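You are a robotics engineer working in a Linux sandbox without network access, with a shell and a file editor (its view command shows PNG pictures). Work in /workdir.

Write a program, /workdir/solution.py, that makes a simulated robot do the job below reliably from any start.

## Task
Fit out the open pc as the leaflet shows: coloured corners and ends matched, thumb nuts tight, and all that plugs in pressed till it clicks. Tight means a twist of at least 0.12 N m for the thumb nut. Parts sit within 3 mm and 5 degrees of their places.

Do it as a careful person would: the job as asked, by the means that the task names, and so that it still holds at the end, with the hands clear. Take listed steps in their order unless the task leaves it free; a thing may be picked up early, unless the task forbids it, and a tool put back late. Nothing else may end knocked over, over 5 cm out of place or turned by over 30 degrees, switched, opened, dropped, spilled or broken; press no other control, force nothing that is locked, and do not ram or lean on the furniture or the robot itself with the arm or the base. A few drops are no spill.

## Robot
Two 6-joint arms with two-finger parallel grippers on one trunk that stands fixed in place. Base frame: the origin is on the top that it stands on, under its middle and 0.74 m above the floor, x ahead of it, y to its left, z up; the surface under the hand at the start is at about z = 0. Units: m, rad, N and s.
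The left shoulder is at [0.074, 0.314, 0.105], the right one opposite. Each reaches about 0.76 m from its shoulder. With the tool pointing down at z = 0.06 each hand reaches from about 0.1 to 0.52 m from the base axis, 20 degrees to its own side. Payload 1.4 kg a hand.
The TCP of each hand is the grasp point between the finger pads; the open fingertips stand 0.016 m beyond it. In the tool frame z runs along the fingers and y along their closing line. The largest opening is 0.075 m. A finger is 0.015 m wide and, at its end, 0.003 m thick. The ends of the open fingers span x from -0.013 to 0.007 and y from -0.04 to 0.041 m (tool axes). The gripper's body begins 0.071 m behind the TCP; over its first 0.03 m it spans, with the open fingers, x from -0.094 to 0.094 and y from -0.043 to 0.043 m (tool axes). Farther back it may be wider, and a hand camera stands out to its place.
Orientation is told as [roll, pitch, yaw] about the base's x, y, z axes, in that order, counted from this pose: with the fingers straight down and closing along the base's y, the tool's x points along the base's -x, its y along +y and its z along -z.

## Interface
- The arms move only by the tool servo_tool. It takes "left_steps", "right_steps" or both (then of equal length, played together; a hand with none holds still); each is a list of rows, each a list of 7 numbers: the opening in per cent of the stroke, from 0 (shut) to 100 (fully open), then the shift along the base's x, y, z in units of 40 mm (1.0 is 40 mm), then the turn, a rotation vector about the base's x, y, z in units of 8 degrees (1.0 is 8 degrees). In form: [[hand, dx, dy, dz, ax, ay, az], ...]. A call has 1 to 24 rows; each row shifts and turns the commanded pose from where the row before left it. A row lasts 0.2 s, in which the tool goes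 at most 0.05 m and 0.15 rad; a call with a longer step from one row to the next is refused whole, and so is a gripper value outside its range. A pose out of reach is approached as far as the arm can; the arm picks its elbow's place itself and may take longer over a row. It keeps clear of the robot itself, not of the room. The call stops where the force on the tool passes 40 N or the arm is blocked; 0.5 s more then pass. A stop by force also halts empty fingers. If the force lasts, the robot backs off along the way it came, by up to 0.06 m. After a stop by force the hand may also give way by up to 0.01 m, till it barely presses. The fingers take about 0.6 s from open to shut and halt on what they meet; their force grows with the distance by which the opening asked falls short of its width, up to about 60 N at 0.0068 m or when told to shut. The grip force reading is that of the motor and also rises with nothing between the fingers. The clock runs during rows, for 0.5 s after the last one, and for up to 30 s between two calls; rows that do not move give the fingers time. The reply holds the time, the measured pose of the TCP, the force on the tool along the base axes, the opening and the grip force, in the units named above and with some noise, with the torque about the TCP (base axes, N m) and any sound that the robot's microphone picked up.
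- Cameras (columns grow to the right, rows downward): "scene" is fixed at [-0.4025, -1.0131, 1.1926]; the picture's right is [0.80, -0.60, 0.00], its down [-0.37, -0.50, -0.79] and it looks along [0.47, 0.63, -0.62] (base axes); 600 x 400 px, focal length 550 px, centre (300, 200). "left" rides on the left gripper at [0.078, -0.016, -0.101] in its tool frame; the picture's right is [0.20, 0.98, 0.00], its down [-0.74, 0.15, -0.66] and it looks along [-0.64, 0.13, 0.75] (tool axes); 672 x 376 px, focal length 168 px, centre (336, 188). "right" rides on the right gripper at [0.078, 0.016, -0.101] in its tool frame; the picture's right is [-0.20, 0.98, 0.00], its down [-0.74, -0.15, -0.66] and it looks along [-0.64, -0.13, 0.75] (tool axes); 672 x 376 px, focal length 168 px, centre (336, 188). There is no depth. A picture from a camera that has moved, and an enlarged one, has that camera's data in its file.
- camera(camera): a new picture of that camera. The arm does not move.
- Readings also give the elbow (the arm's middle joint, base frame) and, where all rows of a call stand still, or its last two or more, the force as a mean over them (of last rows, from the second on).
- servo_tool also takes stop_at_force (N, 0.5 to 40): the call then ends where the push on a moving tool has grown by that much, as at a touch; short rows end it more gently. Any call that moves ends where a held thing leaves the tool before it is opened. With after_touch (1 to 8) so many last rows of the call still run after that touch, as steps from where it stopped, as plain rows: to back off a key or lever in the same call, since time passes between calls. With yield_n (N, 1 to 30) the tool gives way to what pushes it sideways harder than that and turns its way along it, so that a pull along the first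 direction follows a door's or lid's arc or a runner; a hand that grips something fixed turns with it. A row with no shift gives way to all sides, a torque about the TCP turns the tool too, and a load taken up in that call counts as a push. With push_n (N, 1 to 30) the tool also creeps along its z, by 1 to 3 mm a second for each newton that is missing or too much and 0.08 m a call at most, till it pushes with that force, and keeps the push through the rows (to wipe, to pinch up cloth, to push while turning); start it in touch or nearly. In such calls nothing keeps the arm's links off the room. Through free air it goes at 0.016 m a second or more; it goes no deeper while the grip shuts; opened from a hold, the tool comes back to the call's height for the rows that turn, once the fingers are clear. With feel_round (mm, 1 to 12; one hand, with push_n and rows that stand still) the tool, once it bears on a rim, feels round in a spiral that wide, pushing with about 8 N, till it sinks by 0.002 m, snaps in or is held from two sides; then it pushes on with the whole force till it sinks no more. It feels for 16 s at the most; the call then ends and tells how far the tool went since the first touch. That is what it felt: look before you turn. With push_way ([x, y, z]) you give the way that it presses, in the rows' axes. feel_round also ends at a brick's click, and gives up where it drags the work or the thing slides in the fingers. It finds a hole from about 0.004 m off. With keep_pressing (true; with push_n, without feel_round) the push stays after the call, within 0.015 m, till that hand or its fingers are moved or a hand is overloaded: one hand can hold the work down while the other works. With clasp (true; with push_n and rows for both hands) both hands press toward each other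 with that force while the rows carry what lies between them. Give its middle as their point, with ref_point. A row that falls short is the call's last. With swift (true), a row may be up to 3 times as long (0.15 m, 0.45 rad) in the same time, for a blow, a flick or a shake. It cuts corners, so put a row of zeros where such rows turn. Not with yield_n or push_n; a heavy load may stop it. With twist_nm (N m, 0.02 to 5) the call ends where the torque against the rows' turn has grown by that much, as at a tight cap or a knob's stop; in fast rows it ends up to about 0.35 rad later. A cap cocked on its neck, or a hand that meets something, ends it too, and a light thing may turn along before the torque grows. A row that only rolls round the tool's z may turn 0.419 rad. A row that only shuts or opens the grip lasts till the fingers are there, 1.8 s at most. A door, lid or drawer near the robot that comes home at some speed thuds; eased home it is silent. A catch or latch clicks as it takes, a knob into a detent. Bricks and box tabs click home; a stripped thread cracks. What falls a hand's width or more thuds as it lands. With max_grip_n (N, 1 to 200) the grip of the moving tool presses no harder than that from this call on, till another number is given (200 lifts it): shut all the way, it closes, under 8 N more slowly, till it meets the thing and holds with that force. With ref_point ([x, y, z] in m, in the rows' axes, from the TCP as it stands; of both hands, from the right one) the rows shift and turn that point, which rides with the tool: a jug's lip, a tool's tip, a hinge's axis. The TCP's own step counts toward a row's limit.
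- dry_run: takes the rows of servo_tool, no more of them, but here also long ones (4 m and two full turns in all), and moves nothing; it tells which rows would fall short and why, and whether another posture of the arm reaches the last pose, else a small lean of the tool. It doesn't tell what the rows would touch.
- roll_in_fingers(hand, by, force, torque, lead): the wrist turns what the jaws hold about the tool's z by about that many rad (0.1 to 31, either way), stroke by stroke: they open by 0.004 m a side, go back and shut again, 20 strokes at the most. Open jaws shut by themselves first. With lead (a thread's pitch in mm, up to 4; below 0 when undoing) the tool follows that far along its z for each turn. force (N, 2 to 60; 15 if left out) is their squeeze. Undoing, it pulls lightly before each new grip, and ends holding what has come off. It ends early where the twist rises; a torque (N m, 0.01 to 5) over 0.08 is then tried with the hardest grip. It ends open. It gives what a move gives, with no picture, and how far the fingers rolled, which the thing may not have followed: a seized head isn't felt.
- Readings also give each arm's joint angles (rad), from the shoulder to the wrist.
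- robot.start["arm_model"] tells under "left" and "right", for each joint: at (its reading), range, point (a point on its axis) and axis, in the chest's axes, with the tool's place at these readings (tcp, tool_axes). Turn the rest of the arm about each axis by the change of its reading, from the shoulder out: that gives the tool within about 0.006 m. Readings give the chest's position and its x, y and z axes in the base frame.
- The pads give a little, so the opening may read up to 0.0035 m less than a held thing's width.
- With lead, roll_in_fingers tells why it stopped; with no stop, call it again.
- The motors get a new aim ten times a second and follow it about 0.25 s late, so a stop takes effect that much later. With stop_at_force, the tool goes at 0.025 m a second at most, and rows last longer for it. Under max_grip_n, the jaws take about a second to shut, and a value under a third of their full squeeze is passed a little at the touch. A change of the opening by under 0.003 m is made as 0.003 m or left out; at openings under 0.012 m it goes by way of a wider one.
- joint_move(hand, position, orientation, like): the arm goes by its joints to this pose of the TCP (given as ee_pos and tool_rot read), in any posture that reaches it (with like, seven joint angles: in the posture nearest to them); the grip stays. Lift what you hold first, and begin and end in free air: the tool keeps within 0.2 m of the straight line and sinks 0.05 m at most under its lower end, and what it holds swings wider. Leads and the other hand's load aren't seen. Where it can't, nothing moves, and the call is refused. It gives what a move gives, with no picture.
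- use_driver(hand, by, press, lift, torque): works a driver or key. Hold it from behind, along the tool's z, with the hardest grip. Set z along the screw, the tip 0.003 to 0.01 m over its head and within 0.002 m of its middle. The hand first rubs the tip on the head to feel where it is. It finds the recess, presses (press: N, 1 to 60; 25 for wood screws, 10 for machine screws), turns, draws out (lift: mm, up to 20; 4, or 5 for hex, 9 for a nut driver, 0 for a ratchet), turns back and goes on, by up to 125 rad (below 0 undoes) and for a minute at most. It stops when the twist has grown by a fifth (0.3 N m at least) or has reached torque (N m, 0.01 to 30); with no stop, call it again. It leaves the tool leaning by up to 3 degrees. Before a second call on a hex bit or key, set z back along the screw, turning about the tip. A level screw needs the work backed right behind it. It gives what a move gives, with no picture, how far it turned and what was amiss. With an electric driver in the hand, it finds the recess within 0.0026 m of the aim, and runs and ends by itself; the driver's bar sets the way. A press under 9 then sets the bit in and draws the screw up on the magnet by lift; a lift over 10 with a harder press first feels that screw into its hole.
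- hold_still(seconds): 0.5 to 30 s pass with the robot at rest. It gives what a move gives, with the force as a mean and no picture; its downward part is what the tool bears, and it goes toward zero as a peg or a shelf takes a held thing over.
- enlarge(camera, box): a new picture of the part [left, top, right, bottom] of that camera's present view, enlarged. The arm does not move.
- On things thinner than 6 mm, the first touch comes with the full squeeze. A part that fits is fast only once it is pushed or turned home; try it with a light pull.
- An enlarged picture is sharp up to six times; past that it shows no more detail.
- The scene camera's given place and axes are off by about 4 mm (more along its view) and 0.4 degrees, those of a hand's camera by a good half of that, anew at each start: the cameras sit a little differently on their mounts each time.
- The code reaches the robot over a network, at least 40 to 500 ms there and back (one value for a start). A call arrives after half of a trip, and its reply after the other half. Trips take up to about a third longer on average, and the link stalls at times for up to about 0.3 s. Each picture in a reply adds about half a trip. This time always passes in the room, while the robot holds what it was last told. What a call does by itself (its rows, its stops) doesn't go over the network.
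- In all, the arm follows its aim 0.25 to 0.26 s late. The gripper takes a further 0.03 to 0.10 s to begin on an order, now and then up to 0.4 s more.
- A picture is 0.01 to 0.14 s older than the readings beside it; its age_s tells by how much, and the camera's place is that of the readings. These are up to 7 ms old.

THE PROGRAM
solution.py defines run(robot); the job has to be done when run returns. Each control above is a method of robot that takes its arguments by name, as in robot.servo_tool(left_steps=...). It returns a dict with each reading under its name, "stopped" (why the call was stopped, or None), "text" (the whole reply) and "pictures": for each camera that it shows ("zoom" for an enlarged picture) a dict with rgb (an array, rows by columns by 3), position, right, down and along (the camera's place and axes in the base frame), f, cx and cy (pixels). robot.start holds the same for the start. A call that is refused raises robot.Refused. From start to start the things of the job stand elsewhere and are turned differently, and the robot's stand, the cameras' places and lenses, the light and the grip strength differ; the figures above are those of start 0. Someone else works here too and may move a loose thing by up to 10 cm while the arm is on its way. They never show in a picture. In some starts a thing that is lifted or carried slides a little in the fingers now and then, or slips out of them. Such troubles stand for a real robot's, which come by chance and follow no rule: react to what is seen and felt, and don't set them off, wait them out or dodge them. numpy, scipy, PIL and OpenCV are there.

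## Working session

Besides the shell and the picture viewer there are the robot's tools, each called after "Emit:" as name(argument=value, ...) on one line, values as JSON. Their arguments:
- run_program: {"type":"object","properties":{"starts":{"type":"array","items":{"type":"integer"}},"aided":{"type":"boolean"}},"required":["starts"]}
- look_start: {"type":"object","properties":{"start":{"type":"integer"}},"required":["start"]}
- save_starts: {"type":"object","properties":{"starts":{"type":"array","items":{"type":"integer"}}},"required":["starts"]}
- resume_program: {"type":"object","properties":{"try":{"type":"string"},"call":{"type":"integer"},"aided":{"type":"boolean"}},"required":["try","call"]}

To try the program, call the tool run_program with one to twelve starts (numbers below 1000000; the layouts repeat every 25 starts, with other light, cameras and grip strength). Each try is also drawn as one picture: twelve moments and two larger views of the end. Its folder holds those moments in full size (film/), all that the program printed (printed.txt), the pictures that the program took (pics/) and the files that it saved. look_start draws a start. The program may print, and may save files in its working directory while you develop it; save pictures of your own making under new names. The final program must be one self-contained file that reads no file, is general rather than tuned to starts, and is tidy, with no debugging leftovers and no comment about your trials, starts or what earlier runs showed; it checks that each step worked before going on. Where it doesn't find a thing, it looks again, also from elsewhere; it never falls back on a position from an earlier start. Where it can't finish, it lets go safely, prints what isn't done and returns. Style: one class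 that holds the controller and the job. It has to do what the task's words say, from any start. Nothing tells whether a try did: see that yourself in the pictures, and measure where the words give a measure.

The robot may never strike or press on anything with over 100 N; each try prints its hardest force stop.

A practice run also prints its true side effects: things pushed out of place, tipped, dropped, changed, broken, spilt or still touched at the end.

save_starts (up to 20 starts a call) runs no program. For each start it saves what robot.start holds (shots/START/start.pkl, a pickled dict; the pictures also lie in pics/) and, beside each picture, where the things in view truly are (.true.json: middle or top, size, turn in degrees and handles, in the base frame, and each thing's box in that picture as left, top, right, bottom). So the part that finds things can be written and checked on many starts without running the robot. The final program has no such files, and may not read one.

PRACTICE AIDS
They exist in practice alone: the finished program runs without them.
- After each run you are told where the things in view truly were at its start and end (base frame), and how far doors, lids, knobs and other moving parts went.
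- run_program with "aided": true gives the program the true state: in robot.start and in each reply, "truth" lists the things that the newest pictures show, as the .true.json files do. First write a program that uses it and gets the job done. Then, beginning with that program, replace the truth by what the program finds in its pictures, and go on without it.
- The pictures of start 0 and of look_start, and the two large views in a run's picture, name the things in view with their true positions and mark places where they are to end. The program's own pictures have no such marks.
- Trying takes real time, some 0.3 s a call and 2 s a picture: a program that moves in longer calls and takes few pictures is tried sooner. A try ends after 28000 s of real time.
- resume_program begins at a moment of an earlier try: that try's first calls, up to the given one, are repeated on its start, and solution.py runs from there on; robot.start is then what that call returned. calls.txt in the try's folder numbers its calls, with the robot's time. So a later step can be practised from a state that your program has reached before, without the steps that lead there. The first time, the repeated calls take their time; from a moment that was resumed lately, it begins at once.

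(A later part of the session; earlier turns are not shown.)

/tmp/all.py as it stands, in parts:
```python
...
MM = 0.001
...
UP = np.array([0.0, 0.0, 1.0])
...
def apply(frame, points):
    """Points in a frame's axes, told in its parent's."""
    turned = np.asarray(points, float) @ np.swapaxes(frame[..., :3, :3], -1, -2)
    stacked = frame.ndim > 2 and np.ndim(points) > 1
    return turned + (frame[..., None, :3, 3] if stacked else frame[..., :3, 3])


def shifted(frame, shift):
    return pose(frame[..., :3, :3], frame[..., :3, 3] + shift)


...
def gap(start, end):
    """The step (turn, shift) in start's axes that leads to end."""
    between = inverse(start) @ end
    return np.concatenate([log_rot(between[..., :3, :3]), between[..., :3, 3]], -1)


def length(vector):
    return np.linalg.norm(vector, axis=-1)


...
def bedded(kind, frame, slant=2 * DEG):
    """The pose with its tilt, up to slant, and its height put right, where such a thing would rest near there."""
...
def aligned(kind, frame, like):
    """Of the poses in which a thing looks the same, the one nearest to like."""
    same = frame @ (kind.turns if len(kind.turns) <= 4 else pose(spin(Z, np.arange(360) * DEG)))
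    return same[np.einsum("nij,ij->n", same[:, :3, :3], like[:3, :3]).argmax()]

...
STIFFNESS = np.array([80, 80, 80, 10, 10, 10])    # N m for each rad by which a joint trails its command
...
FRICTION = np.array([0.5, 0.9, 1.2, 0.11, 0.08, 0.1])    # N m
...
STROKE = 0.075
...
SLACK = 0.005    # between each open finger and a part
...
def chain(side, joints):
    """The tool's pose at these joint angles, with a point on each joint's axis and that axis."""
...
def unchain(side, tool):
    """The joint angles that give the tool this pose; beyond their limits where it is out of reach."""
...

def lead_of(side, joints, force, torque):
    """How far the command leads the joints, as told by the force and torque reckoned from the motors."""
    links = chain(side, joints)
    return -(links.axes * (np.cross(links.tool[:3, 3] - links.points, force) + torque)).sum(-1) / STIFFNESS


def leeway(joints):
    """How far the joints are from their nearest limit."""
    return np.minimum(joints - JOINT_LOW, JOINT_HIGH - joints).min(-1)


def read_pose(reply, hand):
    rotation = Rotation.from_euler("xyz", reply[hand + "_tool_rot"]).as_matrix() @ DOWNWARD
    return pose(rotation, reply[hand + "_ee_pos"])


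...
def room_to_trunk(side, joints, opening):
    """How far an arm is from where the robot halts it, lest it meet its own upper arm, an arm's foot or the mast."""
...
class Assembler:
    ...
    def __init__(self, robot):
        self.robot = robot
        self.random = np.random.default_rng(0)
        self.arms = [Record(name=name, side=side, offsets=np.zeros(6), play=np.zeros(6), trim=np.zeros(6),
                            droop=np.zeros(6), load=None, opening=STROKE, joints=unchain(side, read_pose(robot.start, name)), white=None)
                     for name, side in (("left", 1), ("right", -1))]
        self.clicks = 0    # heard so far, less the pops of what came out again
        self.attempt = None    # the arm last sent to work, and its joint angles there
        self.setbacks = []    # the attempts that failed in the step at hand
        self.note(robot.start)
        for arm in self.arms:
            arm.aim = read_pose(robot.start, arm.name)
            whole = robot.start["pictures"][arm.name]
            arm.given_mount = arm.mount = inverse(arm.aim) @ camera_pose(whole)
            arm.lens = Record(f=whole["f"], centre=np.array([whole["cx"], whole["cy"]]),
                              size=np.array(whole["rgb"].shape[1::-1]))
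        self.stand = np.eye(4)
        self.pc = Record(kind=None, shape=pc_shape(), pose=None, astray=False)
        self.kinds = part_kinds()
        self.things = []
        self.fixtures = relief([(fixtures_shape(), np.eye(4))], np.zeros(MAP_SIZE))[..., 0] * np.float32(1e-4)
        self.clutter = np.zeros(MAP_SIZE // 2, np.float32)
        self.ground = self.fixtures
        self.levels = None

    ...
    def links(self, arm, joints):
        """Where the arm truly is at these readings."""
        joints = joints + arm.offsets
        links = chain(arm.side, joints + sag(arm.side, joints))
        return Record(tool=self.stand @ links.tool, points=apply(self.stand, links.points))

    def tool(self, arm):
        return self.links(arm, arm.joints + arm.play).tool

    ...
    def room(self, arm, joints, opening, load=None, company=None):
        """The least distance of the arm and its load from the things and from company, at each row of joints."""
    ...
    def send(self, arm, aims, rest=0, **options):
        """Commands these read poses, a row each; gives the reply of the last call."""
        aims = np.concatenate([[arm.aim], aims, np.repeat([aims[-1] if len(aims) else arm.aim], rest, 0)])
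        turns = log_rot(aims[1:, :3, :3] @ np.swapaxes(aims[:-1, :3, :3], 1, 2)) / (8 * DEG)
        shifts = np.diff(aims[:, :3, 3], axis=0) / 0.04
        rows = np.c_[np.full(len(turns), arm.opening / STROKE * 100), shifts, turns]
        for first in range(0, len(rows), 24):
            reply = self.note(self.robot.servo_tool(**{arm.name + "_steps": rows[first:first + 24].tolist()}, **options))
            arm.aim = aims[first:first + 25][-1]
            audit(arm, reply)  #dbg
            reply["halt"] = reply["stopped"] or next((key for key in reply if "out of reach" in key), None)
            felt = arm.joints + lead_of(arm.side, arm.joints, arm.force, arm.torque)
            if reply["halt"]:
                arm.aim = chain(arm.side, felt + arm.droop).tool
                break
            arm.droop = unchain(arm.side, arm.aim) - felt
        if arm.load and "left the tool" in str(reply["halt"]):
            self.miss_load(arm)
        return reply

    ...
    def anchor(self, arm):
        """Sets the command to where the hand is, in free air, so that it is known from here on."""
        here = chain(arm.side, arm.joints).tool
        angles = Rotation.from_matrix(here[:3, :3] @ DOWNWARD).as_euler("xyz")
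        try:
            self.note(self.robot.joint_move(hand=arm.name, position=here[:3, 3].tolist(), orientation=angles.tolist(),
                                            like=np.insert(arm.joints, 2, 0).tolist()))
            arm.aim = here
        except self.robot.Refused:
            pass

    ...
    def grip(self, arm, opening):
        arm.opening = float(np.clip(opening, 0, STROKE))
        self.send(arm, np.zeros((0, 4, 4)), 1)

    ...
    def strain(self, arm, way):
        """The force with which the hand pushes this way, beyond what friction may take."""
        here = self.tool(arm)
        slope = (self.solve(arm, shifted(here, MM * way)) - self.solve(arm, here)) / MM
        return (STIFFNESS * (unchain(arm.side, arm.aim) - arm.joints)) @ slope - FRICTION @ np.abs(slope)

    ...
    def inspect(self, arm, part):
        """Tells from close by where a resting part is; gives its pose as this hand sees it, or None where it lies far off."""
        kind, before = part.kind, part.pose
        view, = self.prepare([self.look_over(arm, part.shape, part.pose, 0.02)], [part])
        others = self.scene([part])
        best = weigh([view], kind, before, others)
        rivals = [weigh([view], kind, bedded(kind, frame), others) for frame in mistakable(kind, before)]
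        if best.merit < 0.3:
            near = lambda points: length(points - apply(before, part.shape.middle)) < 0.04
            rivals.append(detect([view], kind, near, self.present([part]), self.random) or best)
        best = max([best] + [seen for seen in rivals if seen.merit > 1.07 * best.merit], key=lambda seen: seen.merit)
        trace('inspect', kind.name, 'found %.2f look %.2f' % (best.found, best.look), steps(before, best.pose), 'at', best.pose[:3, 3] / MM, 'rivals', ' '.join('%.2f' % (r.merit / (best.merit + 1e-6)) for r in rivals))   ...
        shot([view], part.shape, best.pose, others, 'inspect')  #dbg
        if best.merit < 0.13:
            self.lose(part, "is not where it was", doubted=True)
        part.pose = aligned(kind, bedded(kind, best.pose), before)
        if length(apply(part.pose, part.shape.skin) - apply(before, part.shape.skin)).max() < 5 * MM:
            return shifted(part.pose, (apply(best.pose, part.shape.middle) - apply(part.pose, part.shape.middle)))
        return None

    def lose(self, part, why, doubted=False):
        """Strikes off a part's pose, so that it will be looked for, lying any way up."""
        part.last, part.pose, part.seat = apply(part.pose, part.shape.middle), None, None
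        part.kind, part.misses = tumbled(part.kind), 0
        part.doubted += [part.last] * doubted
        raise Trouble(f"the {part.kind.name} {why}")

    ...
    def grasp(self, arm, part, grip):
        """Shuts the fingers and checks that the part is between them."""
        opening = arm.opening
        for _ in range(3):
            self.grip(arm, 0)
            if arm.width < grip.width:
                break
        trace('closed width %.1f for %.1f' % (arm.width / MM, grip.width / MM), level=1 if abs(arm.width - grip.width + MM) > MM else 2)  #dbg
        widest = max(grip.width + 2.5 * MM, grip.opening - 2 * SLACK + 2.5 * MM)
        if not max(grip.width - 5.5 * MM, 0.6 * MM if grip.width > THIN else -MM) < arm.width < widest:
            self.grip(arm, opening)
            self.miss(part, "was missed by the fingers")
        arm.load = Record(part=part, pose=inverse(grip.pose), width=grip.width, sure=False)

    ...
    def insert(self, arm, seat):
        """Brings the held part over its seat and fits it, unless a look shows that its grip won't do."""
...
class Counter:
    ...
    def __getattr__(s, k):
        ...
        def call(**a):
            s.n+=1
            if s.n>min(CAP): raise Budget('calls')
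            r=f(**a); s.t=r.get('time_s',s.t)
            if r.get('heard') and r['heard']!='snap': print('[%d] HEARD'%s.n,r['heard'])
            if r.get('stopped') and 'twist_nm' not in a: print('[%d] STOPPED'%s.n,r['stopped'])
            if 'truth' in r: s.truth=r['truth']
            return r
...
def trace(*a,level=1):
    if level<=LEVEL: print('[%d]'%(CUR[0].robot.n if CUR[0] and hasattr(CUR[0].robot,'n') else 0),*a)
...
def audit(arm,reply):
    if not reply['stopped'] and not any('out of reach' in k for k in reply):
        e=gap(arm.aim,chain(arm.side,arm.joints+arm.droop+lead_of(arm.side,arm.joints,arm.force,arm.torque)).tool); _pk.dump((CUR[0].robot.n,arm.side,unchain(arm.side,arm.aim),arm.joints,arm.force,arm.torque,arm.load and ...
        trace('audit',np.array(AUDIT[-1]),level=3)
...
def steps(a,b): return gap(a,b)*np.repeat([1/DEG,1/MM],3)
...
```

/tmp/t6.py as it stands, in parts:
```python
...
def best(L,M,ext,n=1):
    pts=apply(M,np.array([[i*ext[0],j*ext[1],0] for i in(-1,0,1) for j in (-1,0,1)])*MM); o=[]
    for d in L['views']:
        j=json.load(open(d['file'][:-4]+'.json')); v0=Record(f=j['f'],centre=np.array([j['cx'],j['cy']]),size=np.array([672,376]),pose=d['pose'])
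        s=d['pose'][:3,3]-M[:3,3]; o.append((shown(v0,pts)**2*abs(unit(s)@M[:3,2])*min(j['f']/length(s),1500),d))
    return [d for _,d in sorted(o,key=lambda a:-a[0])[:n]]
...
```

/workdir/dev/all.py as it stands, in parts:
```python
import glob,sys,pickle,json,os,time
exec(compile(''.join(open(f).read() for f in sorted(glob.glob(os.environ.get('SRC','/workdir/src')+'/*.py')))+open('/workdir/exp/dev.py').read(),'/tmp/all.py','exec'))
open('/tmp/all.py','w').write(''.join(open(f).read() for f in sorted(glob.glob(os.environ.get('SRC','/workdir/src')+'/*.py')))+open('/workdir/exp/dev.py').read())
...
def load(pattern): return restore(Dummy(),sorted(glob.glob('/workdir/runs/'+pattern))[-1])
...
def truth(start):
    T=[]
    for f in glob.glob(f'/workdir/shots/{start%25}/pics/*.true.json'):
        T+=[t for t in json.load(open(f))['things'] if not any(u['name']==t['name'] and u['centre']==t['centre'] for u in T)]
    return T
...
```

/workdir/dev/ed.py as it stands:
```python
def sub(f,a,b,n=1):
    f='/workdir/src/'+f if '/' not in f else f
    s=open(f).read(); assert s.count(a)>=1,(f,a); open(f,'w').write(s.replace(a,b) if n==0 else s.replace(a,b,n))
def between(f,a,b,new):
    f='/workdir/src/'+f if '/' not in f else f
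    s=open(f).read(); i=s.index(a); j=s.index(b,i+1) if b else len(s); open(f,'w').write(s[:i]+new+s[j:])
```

```bash
cd /workdir; cat dev/sh.py | head -3; cat > /tmp/s.py <<'E'
import sys; sys.path.insert(0,'dev')
from all import *
import pickle
np.set_printoptions(precision=1,suppress=True,linewidth=200)
D=[]
for fn in glob.glob('runs/039_*/raw.pk'):
    f=open(fn,'rb'); R=[]
    while 1:
        try: R.append(pickle.load(f))
        except EOFError: break
    prev={}
    for n,side,aim,j,F,T,l in R:
        t=chain(side,j).tool; sl=(unchain(side,shifted(t,-MM*UP))-j)/MM
        s=(STIFFNESS*(aim-j))@sl-FRICTION@np.abs(sl)
        z=chain(side,aim).tool[2,3]
        if side in prev and 0.5*MM<prev[side][0]-z<0.012 and length(prev[side][1][:2,3]-t[:2,3])<0.01:
            D.append((int(fn.split('start')[1].split('/')[0]),n,s,F[2],(prev[side][0]-z)*1e3,(prev[side][1][2,3]-t[2,3])*1e3,(z-t[2,3])*1e3,FRICTION@np.abs(sl),j[2]))
        prev[side]=(z,t)
D=np.array(D); print(len(D))
print(D[D[:,2]>0.5][np.argsort(D[D[:,2]>0.5][:,3])])
E
python3 /tmp/s.py
```

```text
import sys,glob,cv2,numpy as np
run=sorted(glob.glob('/workdir/runs/'+sys.argv[1]))[-1]; fs=sorted(glob.glob(run+'/v*.jpg'))
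if len(sys.argv)>2:
700
[[ 19.  131.   12.   -0.3   7.8   5.2  -0.5   9.7   0.7]
 [ 17.   14.    3.7   0.    5.8   0.5  -6.4   5.3   2.7]
 [ 19.  130.    1.5   0.    0.8  -0.3   2.1  10.6   0.7]
 [ 19.  133.    9.2   0.    8.4   7.4   0.9   7.2   0.8]
 [ 17.   21.   30.4   0.3   4.4   3.2 -24.    5.4   2.7]
 [ 19.  242.    2.4   0.3   7.1   4.3  -5.1   4.9   1. ]
 [ 19.  134.    3.5   0.4   7.9   9.    2.1   6.2   0.9]
 [ 17.   15.   10.3   0.6   4.5   0.1 -10.8   5.3   2.7]
 [ 17.   16.   16.6   0.6   4.4   0.  -15.2   5.3   2.7]
 [ 19.  246.    3.3   0.6   1.3  -0.   -7.8   4.6   1.1]
 [ 13.   30.    1.5   0.6   5.6   3.7   2.7   5.2   0.9]
 [  0.   61.    6.9   0.6   8.3   1.8  -2.6  13.    0.6]
 [ 12.  263.    0.7   0.7   2.7   1.   -1.3   4.8   1.4]
 [ 19.  236.    5.    0.8   9.6  11.   -1.6   5.7   0.9]
 [ 17.   18.   27.1   0.8   3.5   0.  -21.8   5.3   2.7]
 [ 17.   17.   21.7   1.1   4.4   1.2 -18.4   5.3   2.7]
 [ 19.  132.    9.6   1.1   7.4   9.9   2.    8.3   0.8]
 [ 17.   19.   30.6   1.2   3.5   0.9 -24.4   5.3   2.7]
 [ 12.  268.    0.7   1.3   2.5   0.4 -11.9   4.7   1.4]
 [ 19.  247.    4.6   2.5   1.2   0.1  -8.9   4.6   1.1]
 [ 15.  177.    0.9   3.5   2.6   0.1  -7.4   4.4   1.5]
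 [ 12.  151.    0.5   3.6   2.3   0.4 -10.1   4.5   1.7]
 [ 19.  275.    0.9   3.6   2.4   0.4 -15.7   4.    1.7]
 [ 19.  158.    0.6   3.7   2.4   0.1 -12.6   4.5   1.6]
 [ 12.  270.    2.1   4.1   3.3   0.1 -12.9   4.7   1.4]
 [ 14.   23.    4.2   4.3   2.8   1.6 -19.1   6.    0.8]
 [ 12.  199.    0.7   4.3   2.2   0.1  -4.7   4.7   1.7]
 [ 10.   81.    0.8   4.3   3.1   0.4 -17.    3.9   1.5]
 [ 19.  159.    2.5   4.4   2.4   0.3 -14.7   4.5   1.6]
 [ 12.  200.    1.1   4.6   2.2   0.2  -6.6   4.7   1.7]
 [ 19.  276.    1.9   4.6   2.4   0.1 -18.    4.    1.7]
 [ 15.  178.    1.8   4.6   2.4   0.1  -9.7   4.4   1.5]
 [  1.  264.    0.7   4.7   2.6   0.3  -8.6   4.9   1.9]
 [ 10.   82.    1.3   4.8   2.7   0.3 -19.4   3.9   1.5]
 [ 10.   83.    0.8   4.8   2.3   0.4 -21.4   3.9   1.5]
 [  1.  152.    0.6   4.8   2.5   0.2  -5.3   4.9   1.9]
 [  0.  163.    2.2   5.    1.8   0.2 -12.2   4.6   1.7]
 [ 13.  130.    0.6   5.    2.8   0.2  -4.2   4.9   1.9]
 [ 14.  104.    1.6   5.    2.5   0.4  -9.7   4.8   1.8]
 [  0.  162.    0.6   5.1   1.9   0.1 -10.6   4.6   1.7]
 [ 10.   56.    0.7   5.3   2.7   0.1  -5.8   4.8   1.9]
 [ 15.  162.    0.6   5.4   2.4   0.1 -13.3   4.5   1.5]
 [ 13.  131.    0.7   5.4   2.5   0.3  -6.3   4.9   2. ]
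 [ 19.  277.    2.7   5.4   2.3   0.2 -20.1   4.    1.7]
 [ 17.   68.    1.1   5.5   3.3   0.2  -7.8   6.2   2.6]
 [ 12.  152.    1.5   5.5   2.    0.1 -11.9   4.5   1.7]
 [ 12.  201.    1.7   5.6   2.   -0.   -8.6   4.7   1.7]
 [ 15.  163.    1.3   5.6   2.3   0.2 -15.4   4.5   1.5]
 [  0.  202.    1.    5.6   2.4   0.2 -12.    4.6   1.9]
 [  2.  128.    1.6   5.7   2.5   0.4  -9.4   4.8   1.8]
 [  2.   50.    2.    6.    4.    0.7 -23.4   5.    0.9]
 [  1.  154.    1.1   6.    2.7   0.4  -9.7   4.9   1.9]
 [  1.  265.    0.7   6.    2.5   1.1 -10.1   4.9   1.9]
 [ 19.  279.    3.4   6.    5.4   0.5 -21.7   4.    1.7]
 [ 12.  202.    4.1   6.1  10.7   0.7 -18.6   4.7   1.7]
 [ 15.  179.    2.9   6.1   2.4   0.1 -12.1   4.4   1.5]
 [ 12.  272.    4.8   6.1   8.8   0.7 -23.3   4.7   1.4]
 [ 12.  153.    2.3   6.2   2.    0.1 -13.8   4.5   1.7]
 [ 15.  182.    3.6   6.2   5.9   0.4 -17.7   4.4   1.5]
 [ 12.  271.    3.6   6.3   2.5   0.2 -15.2   4.7   1.4]
 [ 13.   41.    2.9   6.4   2.7   0.1 -22.4   4.7   1. ]
 [  0.   43.    1.4   6.4   1.7   0.1 -13.7   4.4   1.6]
 [ 19.  160.    4.    6.4   2.1   0.1 -16.7   4.4   1.6]
 [ 12.  156.    3.7   6.6   3.7   0.1 -17.5   4.5   1.7]
 [  0.  203.    2.    6.6   2.4   0.2 -14.2   4.6   1.9]
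 [ 17.   69.    2.2   6.7   3.1   0.5 -10.4   6.2   2.6]
 [ 19.  280.    3.9   6.7   2.4   0.5 -23.6   4.    1.7]
 [  1.  155.    1.7   6.8   2.6   1.  -11.3   4.9   1.9]
 [ 10.  117.    1.5   6.8   4.    0.3 -17.9   4.4   1.5]
 [  0.   42.    0.9   6.9   1.7   0.1 -12.1   4.4   1.6]
 [ 14.  105.    2.8   6.9   2.5   0.2 -12.    4.8   1.8]
 [ 17.   41.    1.5   6.9   0.9   0.1  -6.2   5.9   2.5]
 [  0.  164.    3.4   7.    1.6   0.  -13.8   4.6   1.7]
 [  0.   44.    1.9   7.    1.6  -0.  -15.3   4.4   1.6]
 [ 15.  164.    2.3   7.1   2.3  -0.  -17.7   4.5   1.5]
 [ 14.  103.    0.5   7.1   2.4   0.2  -7.6   4.8   1.8]
 [ 10.   57.    2.1   7.3   2.4   0.1  -8.2   4.8   1.9]
 [ 10.  118.    3.1   7.4   4.    0.6 -21.3   4.4   1.5]
 [  1.  266.    2.6   7.4   2.7   0.2 -12.6   4.9   1.9]
 [ 19.  163.    4.2   7.5   5.1   0.4 -21.3   4.4   1.6]
 [ 13.  133.    2.3   7.5   2.5   0.1 -11.    4.9   2. ]
 [ 17.   42.    2.7   7.6   0.9  -0.   -7.1   5.9   2.5]
 [ 13.  132.    1.4   7.7   2.5   0.2  -8.6   4.9   2. ]
 [ 13.   42.    4.3   7.7   2.7   0.1 -25.1   4.7   1. ]
 [  2.  129.    3.4   7.7   2.5   0.1 -11.9   4.8   1.8]
 [  2.  132.    2.2   7.7   0.5   0.1 -12.3   4.8   1.8]
 [  0.   47.    3.4   7.9   4.5   0.2 -19.6   4.4   1.6]
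 [ 10.  205.    2.4   8.2   2.5   0.1  -7.5   5.2   2.2]
 [  1.   59.    1.4   8.3  11.2   0.6 -28.    5.1   1.1]
 [ 19.  281.    3.9   8.5   6.5   0.5 -29.6   4.    1.7]
 [  1.  267.    3.7   8.8   2.3   0.2 -14.6   4.9   1.9]
 [ 10.   58.    3.2   8.9   2.4   0.1 -10.5   4.8   1.9]
 [  0.  165.    3.8   8.9   9.4   0.8 -22.4   4.6   1.7]
 [ 10.  119.    4.9   9.4   4.    0.2 -25.1   4.4   1.5]
 [ 13.  136.    3.2   9.8   6.3   0.7 -16.7   4.9   2. ]
 [ 10.  206.    4.7  10.1   2.4   0.2  -9.7   5.2   2.2]
 [ 10.  210.   10.   17.5  11.5   0.7 -18.5   5.3   2.2]
 [ 14.  110.   15.9  20.6  11.1   1.1 -36.7   4.8   1.8]
 [ 10.  211.   14.7  20.8   8.2   1.1 -25.6   5.3   2.2]
 [  2.  134.   15.8  21.8  11.1   0.4 -37.5   4.8   1.8]
 [ 13.  138.   16.2  22.1  11.9   0.9 -44.3   4.9   2. ]
 [ 14.  111.   20.4  24.    9.    1.5 -44.2   4.8   1.8]
 [ 13.  139.   19.2  24.3   9.2   5.2 -48.3   4.9   2. ]
 [ 10.  212.   19.   24.3   6.5   1.6 -30.5   5.3   2.2]
 [  2.  135.   20.6  26.    9.1   1.  -45.5   4.8   1.8]
 [ 10.  213.   21.4  26.9   5.    2.3 -33.3   5.3   2.2]
 [  2.  136.   21.2  27.7   7.1   4.4 -48.2   4.7   1.8]]
```

```bash
cd /workdir; sed -n 1,70p src/e_arm.py; python3 - <<'E'
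import sys; sys.path.insert(0,'dev')
from all import *
import pickle
f=open('runs/039_start17/raw.pk','rb'); R=[]
while 1:
    try: R.append(pickle.load(f))
    except EOFError: break
np.set_printoptions(precision=3,suppress=True,linewidth=200)
for n,side,aim,j,F,T,l in R:
    if 10<=n<=24: print(n,side,'aim',aim,'at',j,chain(side,j).tool[:3,3],'F',F.round(1), 'trunk %.1f'%(room_to_trunk(side,j[None],0.)[0]*1e3), 'aim trunk %.1f'%(room_to_trunk(side,aim[None],0.)[0]*1e3))
E
```

```text
# ---------------------------------------------------------------- the arms

JOINT_LOW = np.array([-2.583, -1.536, 0.45, -1.536, 0.3, -2.059])
JOINT_HIGH = np.array([3.019, 2.059, 3.054, 1.536, 2.84, 2.059])
STIFFNESS = np.array([80, 80, 80, 10, 10, 10])    # N m for each rad by which a joint trails its command
MOST_LEAD = np.array([0.19, 0.19, 0.19, 0.32, 0.4, 0.4])    # beyond which the robot takes an arm to be blocked
FRICTION = np.array([0.5, 0.9, 1.2, 0.11, 0.08, 0.1])    # N m
PLAY = np.array([2, 0.4, 0.2, 0.2, 0.4, 0.3]) * 1e-3    # how far each link trails its motor
SAG = np.array([0, 0, 0, 0.054, 0.054, 0.054])    # rad for each m of lever of the gripper's weight
UPPER_ARM, FOREARM, WRIST = 0.264, (0.245, 0.0, 0.06), 0.074
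TCP_FROM_WRIST = np.array([0.044, 0.0, 0.1662])
STROKE = 0.075
TIP = 0.016    # from the TCP to the fingertips
PAD = np.array([0.0, 0.0, 0.009])    # where the fingers bear on a part
SLACK = 0.005    # between each open finger and a part


def shoulder(side):
    return np.array([0.06, 0.3 * side, 0.105])


def chain(side, joints):
    """The tool's pose at these joint angles, with a point on each joint's axis and that axis."""
    q = np.moveaxis(joints, -1, 0)
    turn = spin(Z, -side * q[0])
    points = [shoulder(side) + 0 * turn[..., X], shoulder(side) + 0.02 * turn[..., X]]
    axes = [-side * turn[..., Z]] + [turn[..., Y]] * 3
    for angle, link in ((q[1], (0, 0, UPPER_ARM)), (q[2] - math.pi / 2, FOREARM),
                        (q[3] - math.pi / 2, (0, 0, -WRIST))):
        turn = turn @ spin(Y, angle)
        points.append(points[-1] + turn @ link)
    axes.append(side * turn[..., X])
    turn = turn @ spin(X, side * (q[4] - math.pi / 2)) @ spin(Z, side * q[5])
    axes.append(side * turn[..., Z])
    turn = turn @ DOWNWARD
    return Record(tool=pose(turn, points[-1] + turn @ TCP_FROM_WRIST),
                  points=np.stack(points + points[-1:], -2), axes=np.stack(axes, -2))


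def unchain(side, tool):
    """The joint angles that give the tool this pose; beyond their limits where it is out of reach."""
    wrist = tool[..., :3, 3] - tool[..., :3, :3] @ TCP_FROM_WRIST - shoulder(side)
    heading = np.arctan2(wrist[..., Y], wrist[..., X])
    turn = spin(Z, -heading) @ tool[..., :3, :3] @ DOWNWARD
    pitch = np.arctan2(turn[..., 0, 2], turn[..., 2, 2])
    lean = -np.arcsin(np.clip(turn[..., 1, 2], -1, 1))
    roll = np.arctan2(turn[..., 1, 0], turn[..., 1, 1])
    out = length(wrist[..., :2]) - 0.02 + WRIST * np.sin(pitch)
    up = wrist[..., Z] + WRIST * np.cos(pitch)
    lower = length(FOREARM)
    cosine = (out ** 2 + up ** 2 - UPPER_ARM ** 2 - lower ** 2) / (2 * UPPER_ARM * lower)
    bend = np.arccos(np.clip(cosine, -1, 1))
    second = np.arctan2(out, up) - np.arctan2(lower * np.sin(bend), UPPER_ARM + lower * np.cos(bend))
    third = bend + math.atan2(FOREARM[Z], FOREARM[X])
    return np.stack([-side * heading, second, third, pitch + math.pi - second - third,
                     math.pi / 2 + side * lean, side * roll], -1)


def sag(side, joints):
    links = chain(side, joints)
    lever = apply(links.tool, [-0.035, 0, -0.11])[..., None, :] - links.points
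    return SAG * (links.axes * np.cross(lever, -UP)).sum(-1)


def deflection(side, joints, force):
    """How far the command must lead the joints for the pads to exert this force."""
    links = chain(side, joints)
    return np.cross(links.axes, apply(links.tool, PAD)[..., None, :] - links.points) @ force / STIFFNESS

10 -1 aim [-0.001 -0.263  1.601  1.356  1.572  0.007] at [ 0.001 -0.263  1.601  1.356  1.574  0.005] [ 0.3   -0.3    0.239] F [ 0.   0.4 -0.7] trunk 79.3 aim trunk 79.2
11 -1 aim [-0.73  -0.847  2.675  0.79   1.788  0.453] at [-0.733 -0.843  2.671  0.785  1.792  0.459] [ 0.169 -0.421  0.049] F [ 1.4 -1.3  2.9] trunk 13.2 aim trunk 12.0
12 -1 aim [-0.73  -0.847  2.675  0.79   1.788  0.453] at [-0.733 -0.843  2.671  0.785  1.792  0.459] [ 0.169 -0.421  0.049] F [ 0.4 -0.7  1.4] trunk 13.2 aim trunk 12.0
14 -1 aim [-0.735 -0.872  2.702  0.784  1.772  0.422] at [-0.73  -0.85   2.674  0.79   1.787  0.45 ] [ 0.168 -0.42   0.048] F [ 0.4 -0.8  0. ] trunk 11.6 aim trunk 7.0
15 -1 aim [-0.739 -0.886  2.723  0.778  1.761  0.403] at [-0.73  -0.85   2.674  0.79   1.787  0.45 ] [ 0.168 -0.42   0.048] F [-0.2 -0.4  0.6] trunk 11.6 aim trunk 4.1
16 -1 aim [-0.742 -0.901  2.743  0.771  1.751  0.384] at [-0.73  -0.85   2.675  0.789  1.787  0.45 ] [ 0.168 -0.42   0.048] F [-0.4 -0.8  0.6] trunk 11.6 aim trunk 1.5
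17 -1 aim [-0.746 -0.916  2.763  0.764  1.74   0.365] at [-0.725 -0.853  2.679  0.79   1.786  0.45 ] [ 0.168 -0.418  0.047] F [ 0.3 -1.4  1.1] trunk 11.3 aim trunk -0.9
18 -1 aim [-0.753 -0.928  2.779  0.757  1.731  0.346] at [-0.725 -0.853  2.679  0.791  1.786  0.449] [ 0.168 -0.418  0.047] F [ 0.  -0.2  0.8] trunk 11.2 aim trunk -3.1
19 -1 aim [-0.76  -0.94   2.795  0.749  1.722  0.328] at [-0.726 -0.853  2.683  0.784  1.785  0.447] [ 0.169 -0.419  0.046] F [-0.2 -0.4  1.2] trunk 11.0 aim trunk -5.1
20 -1 aim [-0.767 -0.952  2.799  0.747  1.713  0.327] at [-0.73  -0.853  2.688  0.778  1.78   0.44 ] [ 0.169 -0.419  0.045] F [ 0.9 -0.2  0.9] trunk 10.2 aim trunk -4.9
21 -1 aim [-0.768 -0.953  2.82   0.718  1.71   0.331] at [-0.73  -0.86   2.706  0.757  1.777  0.442] [ 0.17  -0.419  0.042] F [ 0.8 -0.2  0.3] trunk 10.9 aim trunk -4.3
22 1 aim [-0.696 -0.471  1.718  1.444  1.574  0.005] at [-0.689 -0.469  1.717  1.445  1.574  0.01 ] [0.198 0.414 0.24 ] F [0.3 1.3 0.2] trunk 58.2 aim trunk 58.2
24 -1 aim [-0.731 -0.86   2.706  0.756  1.778  0.442] at [-0.704 -0.766  2.593  0.803  1.832  0.545] [ 0.179 -0.429  0.063] F [-0.1 -0.7  0.1] trunk 29.7 aim trunk 10.8
```

```bash
cd /workdir; sed -n 86,241p src/e_arm.py
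```

```text
def read_joints(reply, hand, side):
    """The joint angles, with the last digits that the tool's place adds to them."""
    joints = np.delete(reply[hand + "_joint angles"], 2)
    links = chain(side, joints)
    levers = np.cross(links.axes, links.tool[:3, 3] - links.points)
    miss = reply[hand + "_ee_pos"] - links.tool[:3, 3]
    return joints + levers @ np.linalg.solve(levers.T @ levers + 0.01 * np.eye(3), miss)


def camera_pose(picture):
    return pose(axes_from(picture["along"], picture["down"]), picture["position"])


def finger_solids(side, opening):
    """A finger in the tool's axes, from sections of z, far edge, inner face and outer face."""
    sections = [(16, -5.7, 0, 2.4), (-14, -31.8, 0.9, 8.5), (-50, -63.7, 3.2, 23.7), (-62, -94, 3.5, 27),
                (-71, -94, 3.5, 27)]
    rings = [[(x, side * (opening / MM / 2 + y), z) for x in (6.3, far) for y in faces]
             for z, far, *faces in sections]
    return [hull("finger", a + b) for a, b in zip(rings, rings[1:])]


@functools.lru_cache(64)
def fingers_shape(opening):
    return body(finger_solids(1, opening)[:2] + finger_solids(-1, opening)[:2])


def palm_solids(side):
    """The gripper's body, its motor, and the camera on its stalk."""
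    y = -18 * side
    stalk = [(x, v + dv, z + dz) for x, v, z in ((-20, 0, -130), (80, y, -116)) for dv, dz in 7 * np.array(SIGNS)]
    return (box("finger", (-94, 7), (-43, 43), (-101, -71)) + rod("finger", -44, 0, [(-200, 32), (-101, 32)], 8)
            + box("finger", (-92, -60), (-20, 20), (-125, -101)) + [hull("finger", stalk)]
            + box("finger", (72, 110), span(y, 17), (-132, -94)))


@functools.lru_cache(64)
def hand_solids(side, opening):
    return finger_solids(1, opening) + finger_solids(-1, opening) + palm_solids(side)


@functools.lru_cache(8)
def hand_shape(side, opening):
    return body(hand_solids(side, opening))


@functools.lru_cache(2)
def hand_skin(side):
    """Points on the shut hand, how they move as it opens, and how much room each needs around it."""
    groups = [(skin(finger_solids(way, 0)[part], spacing), way, room) for way in (1, -1)
              for part, spacing, room in ((slice(0, 1), 4 * MM, 0), (slice(1, 2), 9 * MM, 2 * MM),
                                          (slice(2, 4), 16 * MM, 5 * MM))]
    groups.append((skin(palm_solids(side), 20 * MM), 0, 8 * MM))
    return Record(points=np.concatenate([g[0] for g in groups]),
                  opens=np.concatenate([np.tile([0, g[1] / 2, 0], (len(g[0]), 1)) for g in groups]),
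                  room=np.concatenate([np.full(len(g[0]), g[2]) for g in groups]))


@functools.lru_cache(1)
def fixtures_shape():
    """What belongs to the robot and stands on the table: the arms' feet and the camera mast."""
    solids = rod("any", 0, 0, [(0, 50), (75, 50)]) + box("any", (-200, 15), (-25, 25), (0, 600))
    for y in (-300, 300):
        solids += rod("any", 60, y, [(0, 45), (145, 45)]) + box("any", (22, 98), span(y, 102), (0, 6))
    return body(solids)


@functools.lru_cache(4)
def bone_shape(extent):
    return body(rod("any", 0, 0, [(-20, 38), (extent / MM + 20, 38)], 6))


def arm_scene(links):
    """The arm's links as shapes with poses."""
    return [(bone_shape(round(length(end - start), 3)), pose(axes_from(end - start, [1, 2, 3]), start))
            for start, end in zip(links.points[1:4], links.points[2:5])]


@functools.lru_cache(1)
def hand_grids():
    """Tables of the distance from a finger and from the palm: their first points, their steps and their values."""
    grids = []
    for solids, low, high, step in ((finger_solids(1, 0), (-110, -15, -86), (22, 42, 31), (1, 0.5, 1)),
                                    (palm_solids(1) + palm_solids(-1), (-120, 0, -225), (136, 70, -45), (2, 2, 2))):
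        points = np.stack(np.meshgrid(*map(np.arange, low, high, step), indexing="ij"), -1) * MM
        grids.append((np.float32(low) * MM, np.float32(step) * MM, np.array([room_beside(solids, row) for row in points])))
    return grids


def room_to_hand(points, opening):
    """How far points in the tool's axes are from a hand with this opening; true up to 15 mm."""
    x, y, z = np.moveaxis(points, -1, 0)
    rooms = []
    for (low, step, values), across in zip(hand_grids(), (np.abs(y) - opening / 2, np.abs(y))):
        i, j, k = (np.clip((own - low[n]) / step[n] + 0.5, 0, values.shape[n] - 1).astype(np.int32)
                   for n, own in enumerate((x, across, z)))
        rooms.append(values[i, j, k])
    return np.minimum(*rooms)


def grips_of(shape, sites, turns):
    """The ways to hold a part: the tool's pose in the part's axes and the width between the fingers."""
    points = skin(shape.solids, 3 * MM)
    grips = []
    for place in sites:
        along = spin(place.axis, np.arange(0, 360, 7.5) * DEG)[..., (place.axis + 1) % 3]
        for across in np.outer([1, -1], np.eye(3)[place.axis]):
            tools = pose(axes_from(along, across), place.point + along * (place.depth - TIP))
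            room = np.minimum(*[room_to_hand(apply(inverse(tools), points), place.width + spare) for spare in (2 * MM, 2 * SLACK)])
            grips += [(tool, place.width, place.cost) for tool in tools[room.min(-1) > 0]]
    return as_grips([(turn @ tool, *rest) for turn in turns for tool, *rest in grips])


def as_grips(rows):
    """Grips from rows of pose, width and cost; each also gets the pose and the opening in which the fingers close."""
    fields = [("pose", float, (4, 4)), ("width", float), ("cost", float), ("approach", float, (4, 4)), ("opening", float)]
    return np.array([(*row, row[0], min(row[1] + 2 * SLACK, STROKE)) for row in rows], fields).view(np.recarray)


def fingertips(openings):
    """The corners of the fingertips in the tool's axes."""
    return np.array(SIGNS) @ np.eye(3)[:2] * np.stack(np.broadcast_arrays(0.006, np.divide(openings, 2), 0), -1)[..., None, :] + TIP * UP


def hand_points(side, tools, openings):
    hand = hand_skin(side)
    return apply(tools, hand.points + hand.opens * np.asarray(openings)[..., None, None])


def room_to_trunk(side, joints, opening):
    """How far an arm is from where the robot halts it, lest it meet its own upper arm, an arm's foot or the mast."""
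    links, hand = chain(side, joints), hand_skin(side)
    chosen = np.nonzero(hand.points[:, Z] < MM)[0][::3]
    points = apply(links.tool, hand.points[chosen] + hand.opens[chosen] * np.max(opening))
    room = room_along(links.points[..., 1:2, :], links.points[..., 2:3, :], points) - 0.049
    room = np.minimum(room, room_along(np.array([0.034, 0, 0]), np.array([-0.26, 0, 0.6]), points) - 0.041)
    points = np.abs(np.abs(points) * [0, 1, 0] + points * [1, 0, 1] - shoulder(1) * [1, 1, 0])
    room = np.minimum(room, room_along(0 * UP, 0.11 * UP, points) - 0.062)
    room = np.minimum(room, length(np.maximum(points - [0.007, 0.076, 0.044], 0)) - 0.039)
    room += 0.013 * (hand.points[chosen, X] > 0.02)
    return np.minimum(room.min(-1), length(links.points[..., 2, :2]) - 0.085)


def room_between(first, second):
    """The room between two hands on a part, for each of the first grips and each of the second."""
    hand = hand_skin(1)
    room = np.full((len(first), len(second)), np.inf)
    for stride, slack in ((9, 0), (1, 0), (1, 2 * SLACK)):
        pairs = np.argwhere(room > 0)
        for i, j in (batch.T for batch in np.array_split(pairs, len(pairs) // (100 * stride) + 1)):
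            points = hand.points[::stride] + hand.opens[::stride] * (second.width[j, None, None] + slack)
            apart = room_to_hand(apply(inverse(first.pose[i]) @ second.pose[j], points), first.width[i, None] + slack)
            room[i, j] = np.minimum(room[i, j], (apart - hand.room[::stride]).min(-1))
    return room
```

```bash
cd /workdir; cat > /tmp/s.py <<'E'
import sys; sys.path.insert(0,'dev')
from all import *
import pickle
np.set_printoptions(precision=3,suppress=True,linewidth=200)
for fn in sorted(glob.glob('runs/039_*/raw.pk')):
    f=open(fn,'rb'); R=[]
    while 1:
        try: R.append(pickle.load(f))
        except EOFError: break
    for n,side,aim,j,F,T,l in R:
        r=[room_to_trunk(side,j[None],o)[0]*1e3 for o in (0.,.03,.075)]
        if r[0]<16: print(fn[5:16],n,side,j,chain(side,j).tool[:3,3],np.round(r,1),np.round((aim-j)*1e3))
E
python3 /tmp/s.py; ls exp | tr '\n' ' '; ls dev | tr '\n' ' '
```

```text
039_start17 11 -1 [-0.733 -0.843  2.671  0.785  1.792  0.459] [ 0.169 -0.421  0.049] [13.2 13.2 13.2] [ 3. -4.  4.  5. -4. -6.]
039_start17 12 -1 [-0.733 -0.843  2.671  0.785  1.792  0.459] [ 0.169 -0.421  0.049] [13.2 13.2 13.2] [ 3. -4.  4.  5. -4. -6.]
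039_start17 14 -1 [-0.73  -0.85   2.674  0.79   1.787  0.45 ] [ 0.168 -0.42   0.048] [11.6 11.6 11.6] [ -5. -22.  28.  -5. -16. -28.]
039_start17 15 -1 [-0.73  -0.85   2.674  0.79   1.787  0.45 ] [ 0.168 -0.42   0.048] [11.6 11.6 11.6] [ -8. -37.  48. -12. -26. -47.]
039_start17 16 -1 [-0.73  -0.85   2.675  0.789  1.787  0.45 ] [ 0.168 -0.42   0.048] [11.6 11.6 11.6] [-12. -51.  68. -19. -37. -66.]
039_start17 17 -1 [-0.725 -0.853  2.679  0.79   1.786  0.45 ] [ 0.168 -0.418  0.047] [11.3 11.3 11.3] [-21. -63.  84. -26. -46. -85.]
039_start17 18 -1 [-0.725 -0.853  2.679  0.791  1.786  0.449] [ 0.168 -0.418  0.047] [11.2 11.2 11.2] [ -28.  -75.  100.  -34.  -55. -103.]
039_start17 19 -1 [-0.726 -0.853  2.683  0.784  1.785  0.447] [ 0.169 -0.419  0.046] [11. 11. 11.] [ -34.  -87.  112.  -35.  -64. -119.]
039_start17 20 -1 [-0.73  -0.853  2.688  0.778  1.78   0.44 ] [ 0.169 -0.419  0.045] [10.2 10.2 10.2] [ -37.  -99.  111.  -31.  -68. -113.]
039_start17 21 -1 [-0.73  -0.86   2.706  0.757  1.777  0.442] [ 0.17  -0.419  0.042] [10.9 10.9 10.9] [ -38.  -93.  114.  -39.  -67. -111.]
dev.py e1.py e2.py e3.py e4.py e5.py e6.py e7.py e8.py e9.py full.py p1.py p2.py r1.py r2.py s1.py s2.py stock.py t1.py all.py ba.py base.py cov.py cov.sh det.py ed.py ff.py fr.py fr2.py kin1.py kin2.py kin3.py kin4.py kin5.py kin6.py lg.sh lib.py mont.py mp.py paint.py pc_cams.pkl pc_cams2.pkl pf.py pf2.py pf3.py pick.py refit.py reg.py sec.sh sh.py st.py starts.json sv.py t.py tab.py views.py why.py 
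```

```bash
cd /workdir; cut -c1-200 runs/039_start18/log.txt | grep -v register | head -50; cat dev/cov.sh; cat dev/cov.py; cat dev/ed.py
```

```text
== pick thumb nut
[8] plan thumb nut holds [0, 0] ends [0.2 inf] cost inf
[8] plan thumb nut holds [0, 0] ends [0.2 inf] cost inf
[8] shove thumb nut cost inf
Trying again: the thumb nut lies where no grip was found for it.
[27] look_for thumb nut 4 [146.6 312.5   5.4] up [-1.   0.   0.1] merit 0.28
[27] plan thumb nut holds [0, 0] ends [0.3 inf] cost inf
[27] plan thumb nut holds [1, 0] ends [0.3 inf] cost 19.4 left hand_over
[27] shove thumb nut cost inf
[32] inspect thumb nut found 0.40 look 0.35 [ 0.2  0.9 -0.1 -0.7  5.1 -1.4] at [144.1 307.8   5.9] rivals 0.46 1.00
[32] plan thumb nut holds [0, 0] ends [0.3 inf] cost inf
[32] plan thumb nut holds [0, 0] ends [0.3 inf] cost inf
[32] shove thumb nut cost inf
Trying again: the thumb nut lies where no grip was found for it.
[50] look_for thumb nut 4 [147.  311.8   5.4] up [-1.   0.   0.1] merit 0.26
[50] plan thumb nut holds [0, 0] ends [0.3 inf] cost inf
[50] plan thumb nut holds [0, 0] ends [0.3 inf] cost inf
[50] shove thumb nut cost inf
Trying again: the thumb nut lies where no grip was found for it.
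[71] look_for thumb nut 4 [145.7 311.3   5.4] up [-1.   0.   0.1] merit 0.19
[92] look_for thumb nut 6 [135.4 233.5  17.4] up [-1.   0.   0.1] merit 0.21
Trying again: the right arm was held up (right hand out of reach, approached as far as the arm can).
[133] look_for thumb nut 4 [146.9 309.9   5.4] up [-1.   0.   0.1] merit 0.18
[154] look_for thumb nut 6 [145.8 310.2   5.4] up [-1.   0.   0.1] merit 0.19
[175] look_for thumb nut 6 [ 340.8 -114.3   16.3] up [-1.  0. -0.] merit 0.37
[175] plan thumb nut holds [2, 3] ends [0.3 inf] cost 7.7 right hand_over
[179] inspect thumb nut found 0.21 look 0.13 [-5.7  0.4 -0.1  1.2  7.9 -4.3] at [ 332.1 -112.2   15.1] rivals 0.40 1.00
Trying again: the thumb nut is not where it was.
[198] look_for thumb nut 4 [ 332.5 -114.6   16.9] up [-0.9  0.   0.4] merit 0.15
thumb nut Budget('calls') at 209/5; 
cd /workdir; export OMP_NUM_THREADS=1 OPENBLAS_NUM_THREADS=1
python3 dev/${1:-cov}.py ${2:-0 1 2 3 4 5 6 7 8 9} > /tmp/c1.txt 2>&1 &  python3 dev/${1:-cov}.py ${3:-10 11 12 13 14 15 16 17 18 19} > /tmp/c2.txt 2>&1; wait; cat /tmp/c1.txt /tmp/c2.txt
exec(open('/workdir/dev/all.py').read())
def stock(L):
    f=sorted(glob.glob('/workdir/runs/*_start%d/state_*stock.pkl'%L))[-1]
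    a=restore(Dummy(),f)
    for t in a.things:
        if t.kind and t.pose is not None: t.pose=bedded(t.kind,t.pose)
    return a
def simulate(L,verbose=False):
    """plans every part in order, putting each in its seat afterwards"""
    global LEVEL
    a=stock(L); out=[]; LEVEL=1 if verbose else 0
    for k in a.kinds:
        for seat in k.seats:
            loose=[t for t in a.things if t.kind and t.kind.name==k.name and t.seat is None and t.pose is not None]
            if not loose: out.append('%s MISSING'%k.name[:7]); continue
            part,plan=min(((p,a.plan(p,seat)) for p in loose),key=lambda x:x[1].cost)
            m=apply(part.pose,part.shape.middle)*1e3
            if plan.cost>12.5: out.append('%s(%d,%d) %s'%(k.name[:7],m[0],m[1],'INF' if plan.cost>99 else '%.0f%s'%(plan.cost,plan.then.func.__name__[0]+('' if np.allclose(plan.grip.pose,plan.grip.approach) else ' askew%d'%(length(gap(plan.grip.pose,plan.grip.approach)[:3])/DEG)))))
            if plan.cost>12:
                t=time.time(); s=a.plan_shove(part); out.append('shove %.0f'%s.cost+(' %s z%.0f tilt%.0f %s t%.0f'%(s.arm.name[0],apply(s.tool,TIP*UP)[2]*1e3,math.acos(-s.tool[2,2])/DEG,np.round(s.shift[:2]*1e3),time.time()-t) if s.cost<99 else ''))
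            part.pose=a.seat_poses(k,seat)[0]; part.seat=seat
    return out
if __name__=='__main__':
    for L in map(int,sys.argv[1:]):
        t=time.time(); print(L,' | '.join(simulate(L)),'t%.0f'%(time.time()-t),flush=True)
def sub(f,a,b,n=1):
    f='/workdir/src/'+f if '/' not in f else f
    s=open(f).read(); assert s.count(a)>=1,(f,a); open(f,'w').write(s.replace(a,b) if n==0 else s.replace(a,b,n))
def between(f,a,b,new):
    f='/workdir/src/'+f if '/' not in f else f
    s=open(f).read(); i=s.index(a); j=s.index(b,i+1) if b else len(s); open(f,'w').write(s[:i]+new+s[j:])
```

```bash
cd /workdir; cp -r src src_c9; python3 - <<'E'
import sys; sys.path.insert(0,'dev')
from ed import *
sub('g_robot.py','''                            droop=np.zeros(6), load=None, opening=STROKE, joints=unchain(side, read_pose(robot.start, name)), white=None)''','''                            load=None, opening=STROKE, joints=unchain(side, read_pose(robot.start, name)), white=None)''')
sub('g_robot.py','''            felt = arm.joints + lead_of(arm.side, arm.joints, arm.force, arm.torque)
            if reply["halt"]:
                arm.aim = chain(arm.side, felt + arm.droop).tool
                break
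            arm.droop = unchain(arm.side, arm.aim) - felt
''','''            if reply["halt"]:
                self.anchor(arm)
                break
''')
sub('g_robot.py','''        """Sets the command to where the hand is, in free air, so that it is known from here on."""
        here = chain(arm.side, arm.joints).tool
''','''        """Sets the command to where the hand is, so that it is known from here on."""
        arm.aim = here = chain(arm.side, arm.joints).tool
''')
sub('g_robot.py','''            arm.aim = here
        except self.robot.Refused:
            pass''','''            trace('anchored', steps(here, chain(arm.side, arm.joints).tool), 'F', arm.force, level=1.5)  #dbg
        except self.robot.Refused as refusal:
            print(f"The {arm.name} arm stays as it is: {refusal}.")''')
between('e_arm.py','def lead_of(','def leeway','')
sub('e_arm.py','return np.minimum(room.min(-1), length(links.points[..., 2, :2]) - 0.085)','return np.minimum(room.min(-1), length(links.points[..., 2, :2]) - 0.085) - 0.009')
sub('k_work.py','''        return (STIFFNESS * (unchain(arm.side, arm.aim) - arm.joints)) @ slope - FRICTION @ np.abs(slope)''','''        led = (STIFFNESS * (unchain(arm.side, arm.aim) - arm.joints)) @ slope - FRICTION @ np.abs(slope)
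        return min(led, -arm.force @ way - 1.5)''')
sub('m_hand.py','widest = max(grip.width + 2.5 * MM, grip.opening - 2 * SLACK + 2.5 * MM)','widest = max(grip.width, grip.opening - 2 * SLACK) + (4.5 * MM if grip.width > 0.02 else 2.5 * MM)')
sub('l_look.py','''        if best.merit < 0.13:
            self.lose(part, "is not where it was", doubted=True)
        part.pose = aligned(kind, bedded(kind, best.pose), before)
        if length(apply(part.pose, part.shape.skin) - apply(before, part.shape.skin)).max() < 5 * MM:
''','''        frame = aligned(kind, bedded(kind, best.pose), before)
        moved = length(apply(frame, part.shape.skin) - apply(before, part.shape.skin)).max()
        if best.merit < (0.13 if moved < 0.02 else 0.2):
            self.lose(part, "is not where it was", doubted=True)
        part.pose = frame
        if moved < 5 * MM:
''')
sub('/workdir/exp/dev.py',"e=gap(arm.aim,chain(arm.side,arm.joints+arm.droop+lead_of(arm.side,arm.joints,arm.force,arm.torque)).tool); _pk.dump","e=gap(arm.aim,chain(arm.side,arm.joints).tool); _pk.dump")
sub('/workdir/exp/dev.py',"if r.get('stopped') and 'twist_nm' not in a:","if r.get('stopped'):")
E
cat dev/mp.py; python3 - <<'E'
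import sys; sys.path.insert(0,'/workdir/dev')
from all import *
for L in (18,19,11):
    print(L,[(t['name'],np.round(np.array(t['centre'])*1e3)) for t in truth(L) if 'nut' in t['name']])
E
```

```text
__name__='x'
exec(open('/workdir/dev/cov.py').read())
def crop(a,xy,half=110,sc=3):
    im=relief(a.scene(),a.ground)[...,0]/1e4; im=cv2.applyColorMap(np.uint8(np.clip(np.sqrt(im/.1),0,1)*255),cv2.COLORMAP_TURBO)[...,::-1]
    c=((np.array(xy)*MM-MAP_LOW)/CELL).astype(int); h=half//2
    im=np.pad(im,((h,h),(h,h),(0,0)))[c[0]:c[0]+2*h,c[1]:c[1]+2*h][::-1,::-1]
    return cv2.resize(im,None,fx=sc,fy=sc,interpolation=0)
ims=[]
for s in sys.argv[1:]:
    L,x,y=map(int,s.split(',')); im=crop(stock(L),(x,y)); cv2.putText(im,s,(4,16),0,.55,(255,255,255),1); ims.append(im)
grid(ims,4)
18 [('thumb nut', array([154., 318.,   8.])), ('thumb nut', array([ 348., -113.,    8.])), ('thumb nut', array([498., 134.,   8.])), ('thumb nut', array([163., 247.,   8.]))]
19 [('thumb nut', array([203.,  39.,   8.])), ('thumb nut', array([515.,  33.,   8.])), ('thumb nut', array([ 191., -347.,    8.])), ('thumb nut', array([ 328., -144.,   15.]))]
11 [('thumb nut', array([ 55., 167.,   8.])), ('thumb nut', array([176., 298.,   8.])), ('thumb nut', array([661., 100.,   8.]))]
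```

Emit:
look_start(start=18)

```text
time_s: 0.0
left_ee_pos: [0.398, 0.2963, 0.1036]
left_tool_rot: [-0.005, 0.021, 0.0]
left_wrist_force: [1.0, 0.1, -0.2]
left_ft_torque: [0.0, -0.01, 0.01]
left_gripper_width: 0.075
left_finger_force: 0.1
left_joint angles: [0.007, 0.45, 0.0, 1.36, 1.353, 1.566, 0.007]
left_elbow: [0.1951, 0.2991, 0.343]
right_ee_pos: [0.3976, -0.297, 0.1179]
right_tool_rot: [0.005, 0.037, 0.001]
right_wrist_force: [0.1, 0.2, 0.2]
right_ft_torque: [-0.03, 0.0, 0.01]
right_gripper_width: 0.075
right_finger_force: 0.1
right_joint angles: [0.007, 0.466, 0.0, 1.283, 1.429, 1.566, 0.005]
right_elbow: [0.199, -0.2988, 0.3407]
chest position: [-0.0, -0.0, 0.1048]
chest axes: [[1.0, 0.0, 0.0], [0.0, 1.0, 0.0], [0.0, 0.0, 1.0]]
pictures: runs/040_start18/pics/000_scene.png, runs/040_start18/pics/000_right.png, runs/040_start18/pics/000_left.png
```

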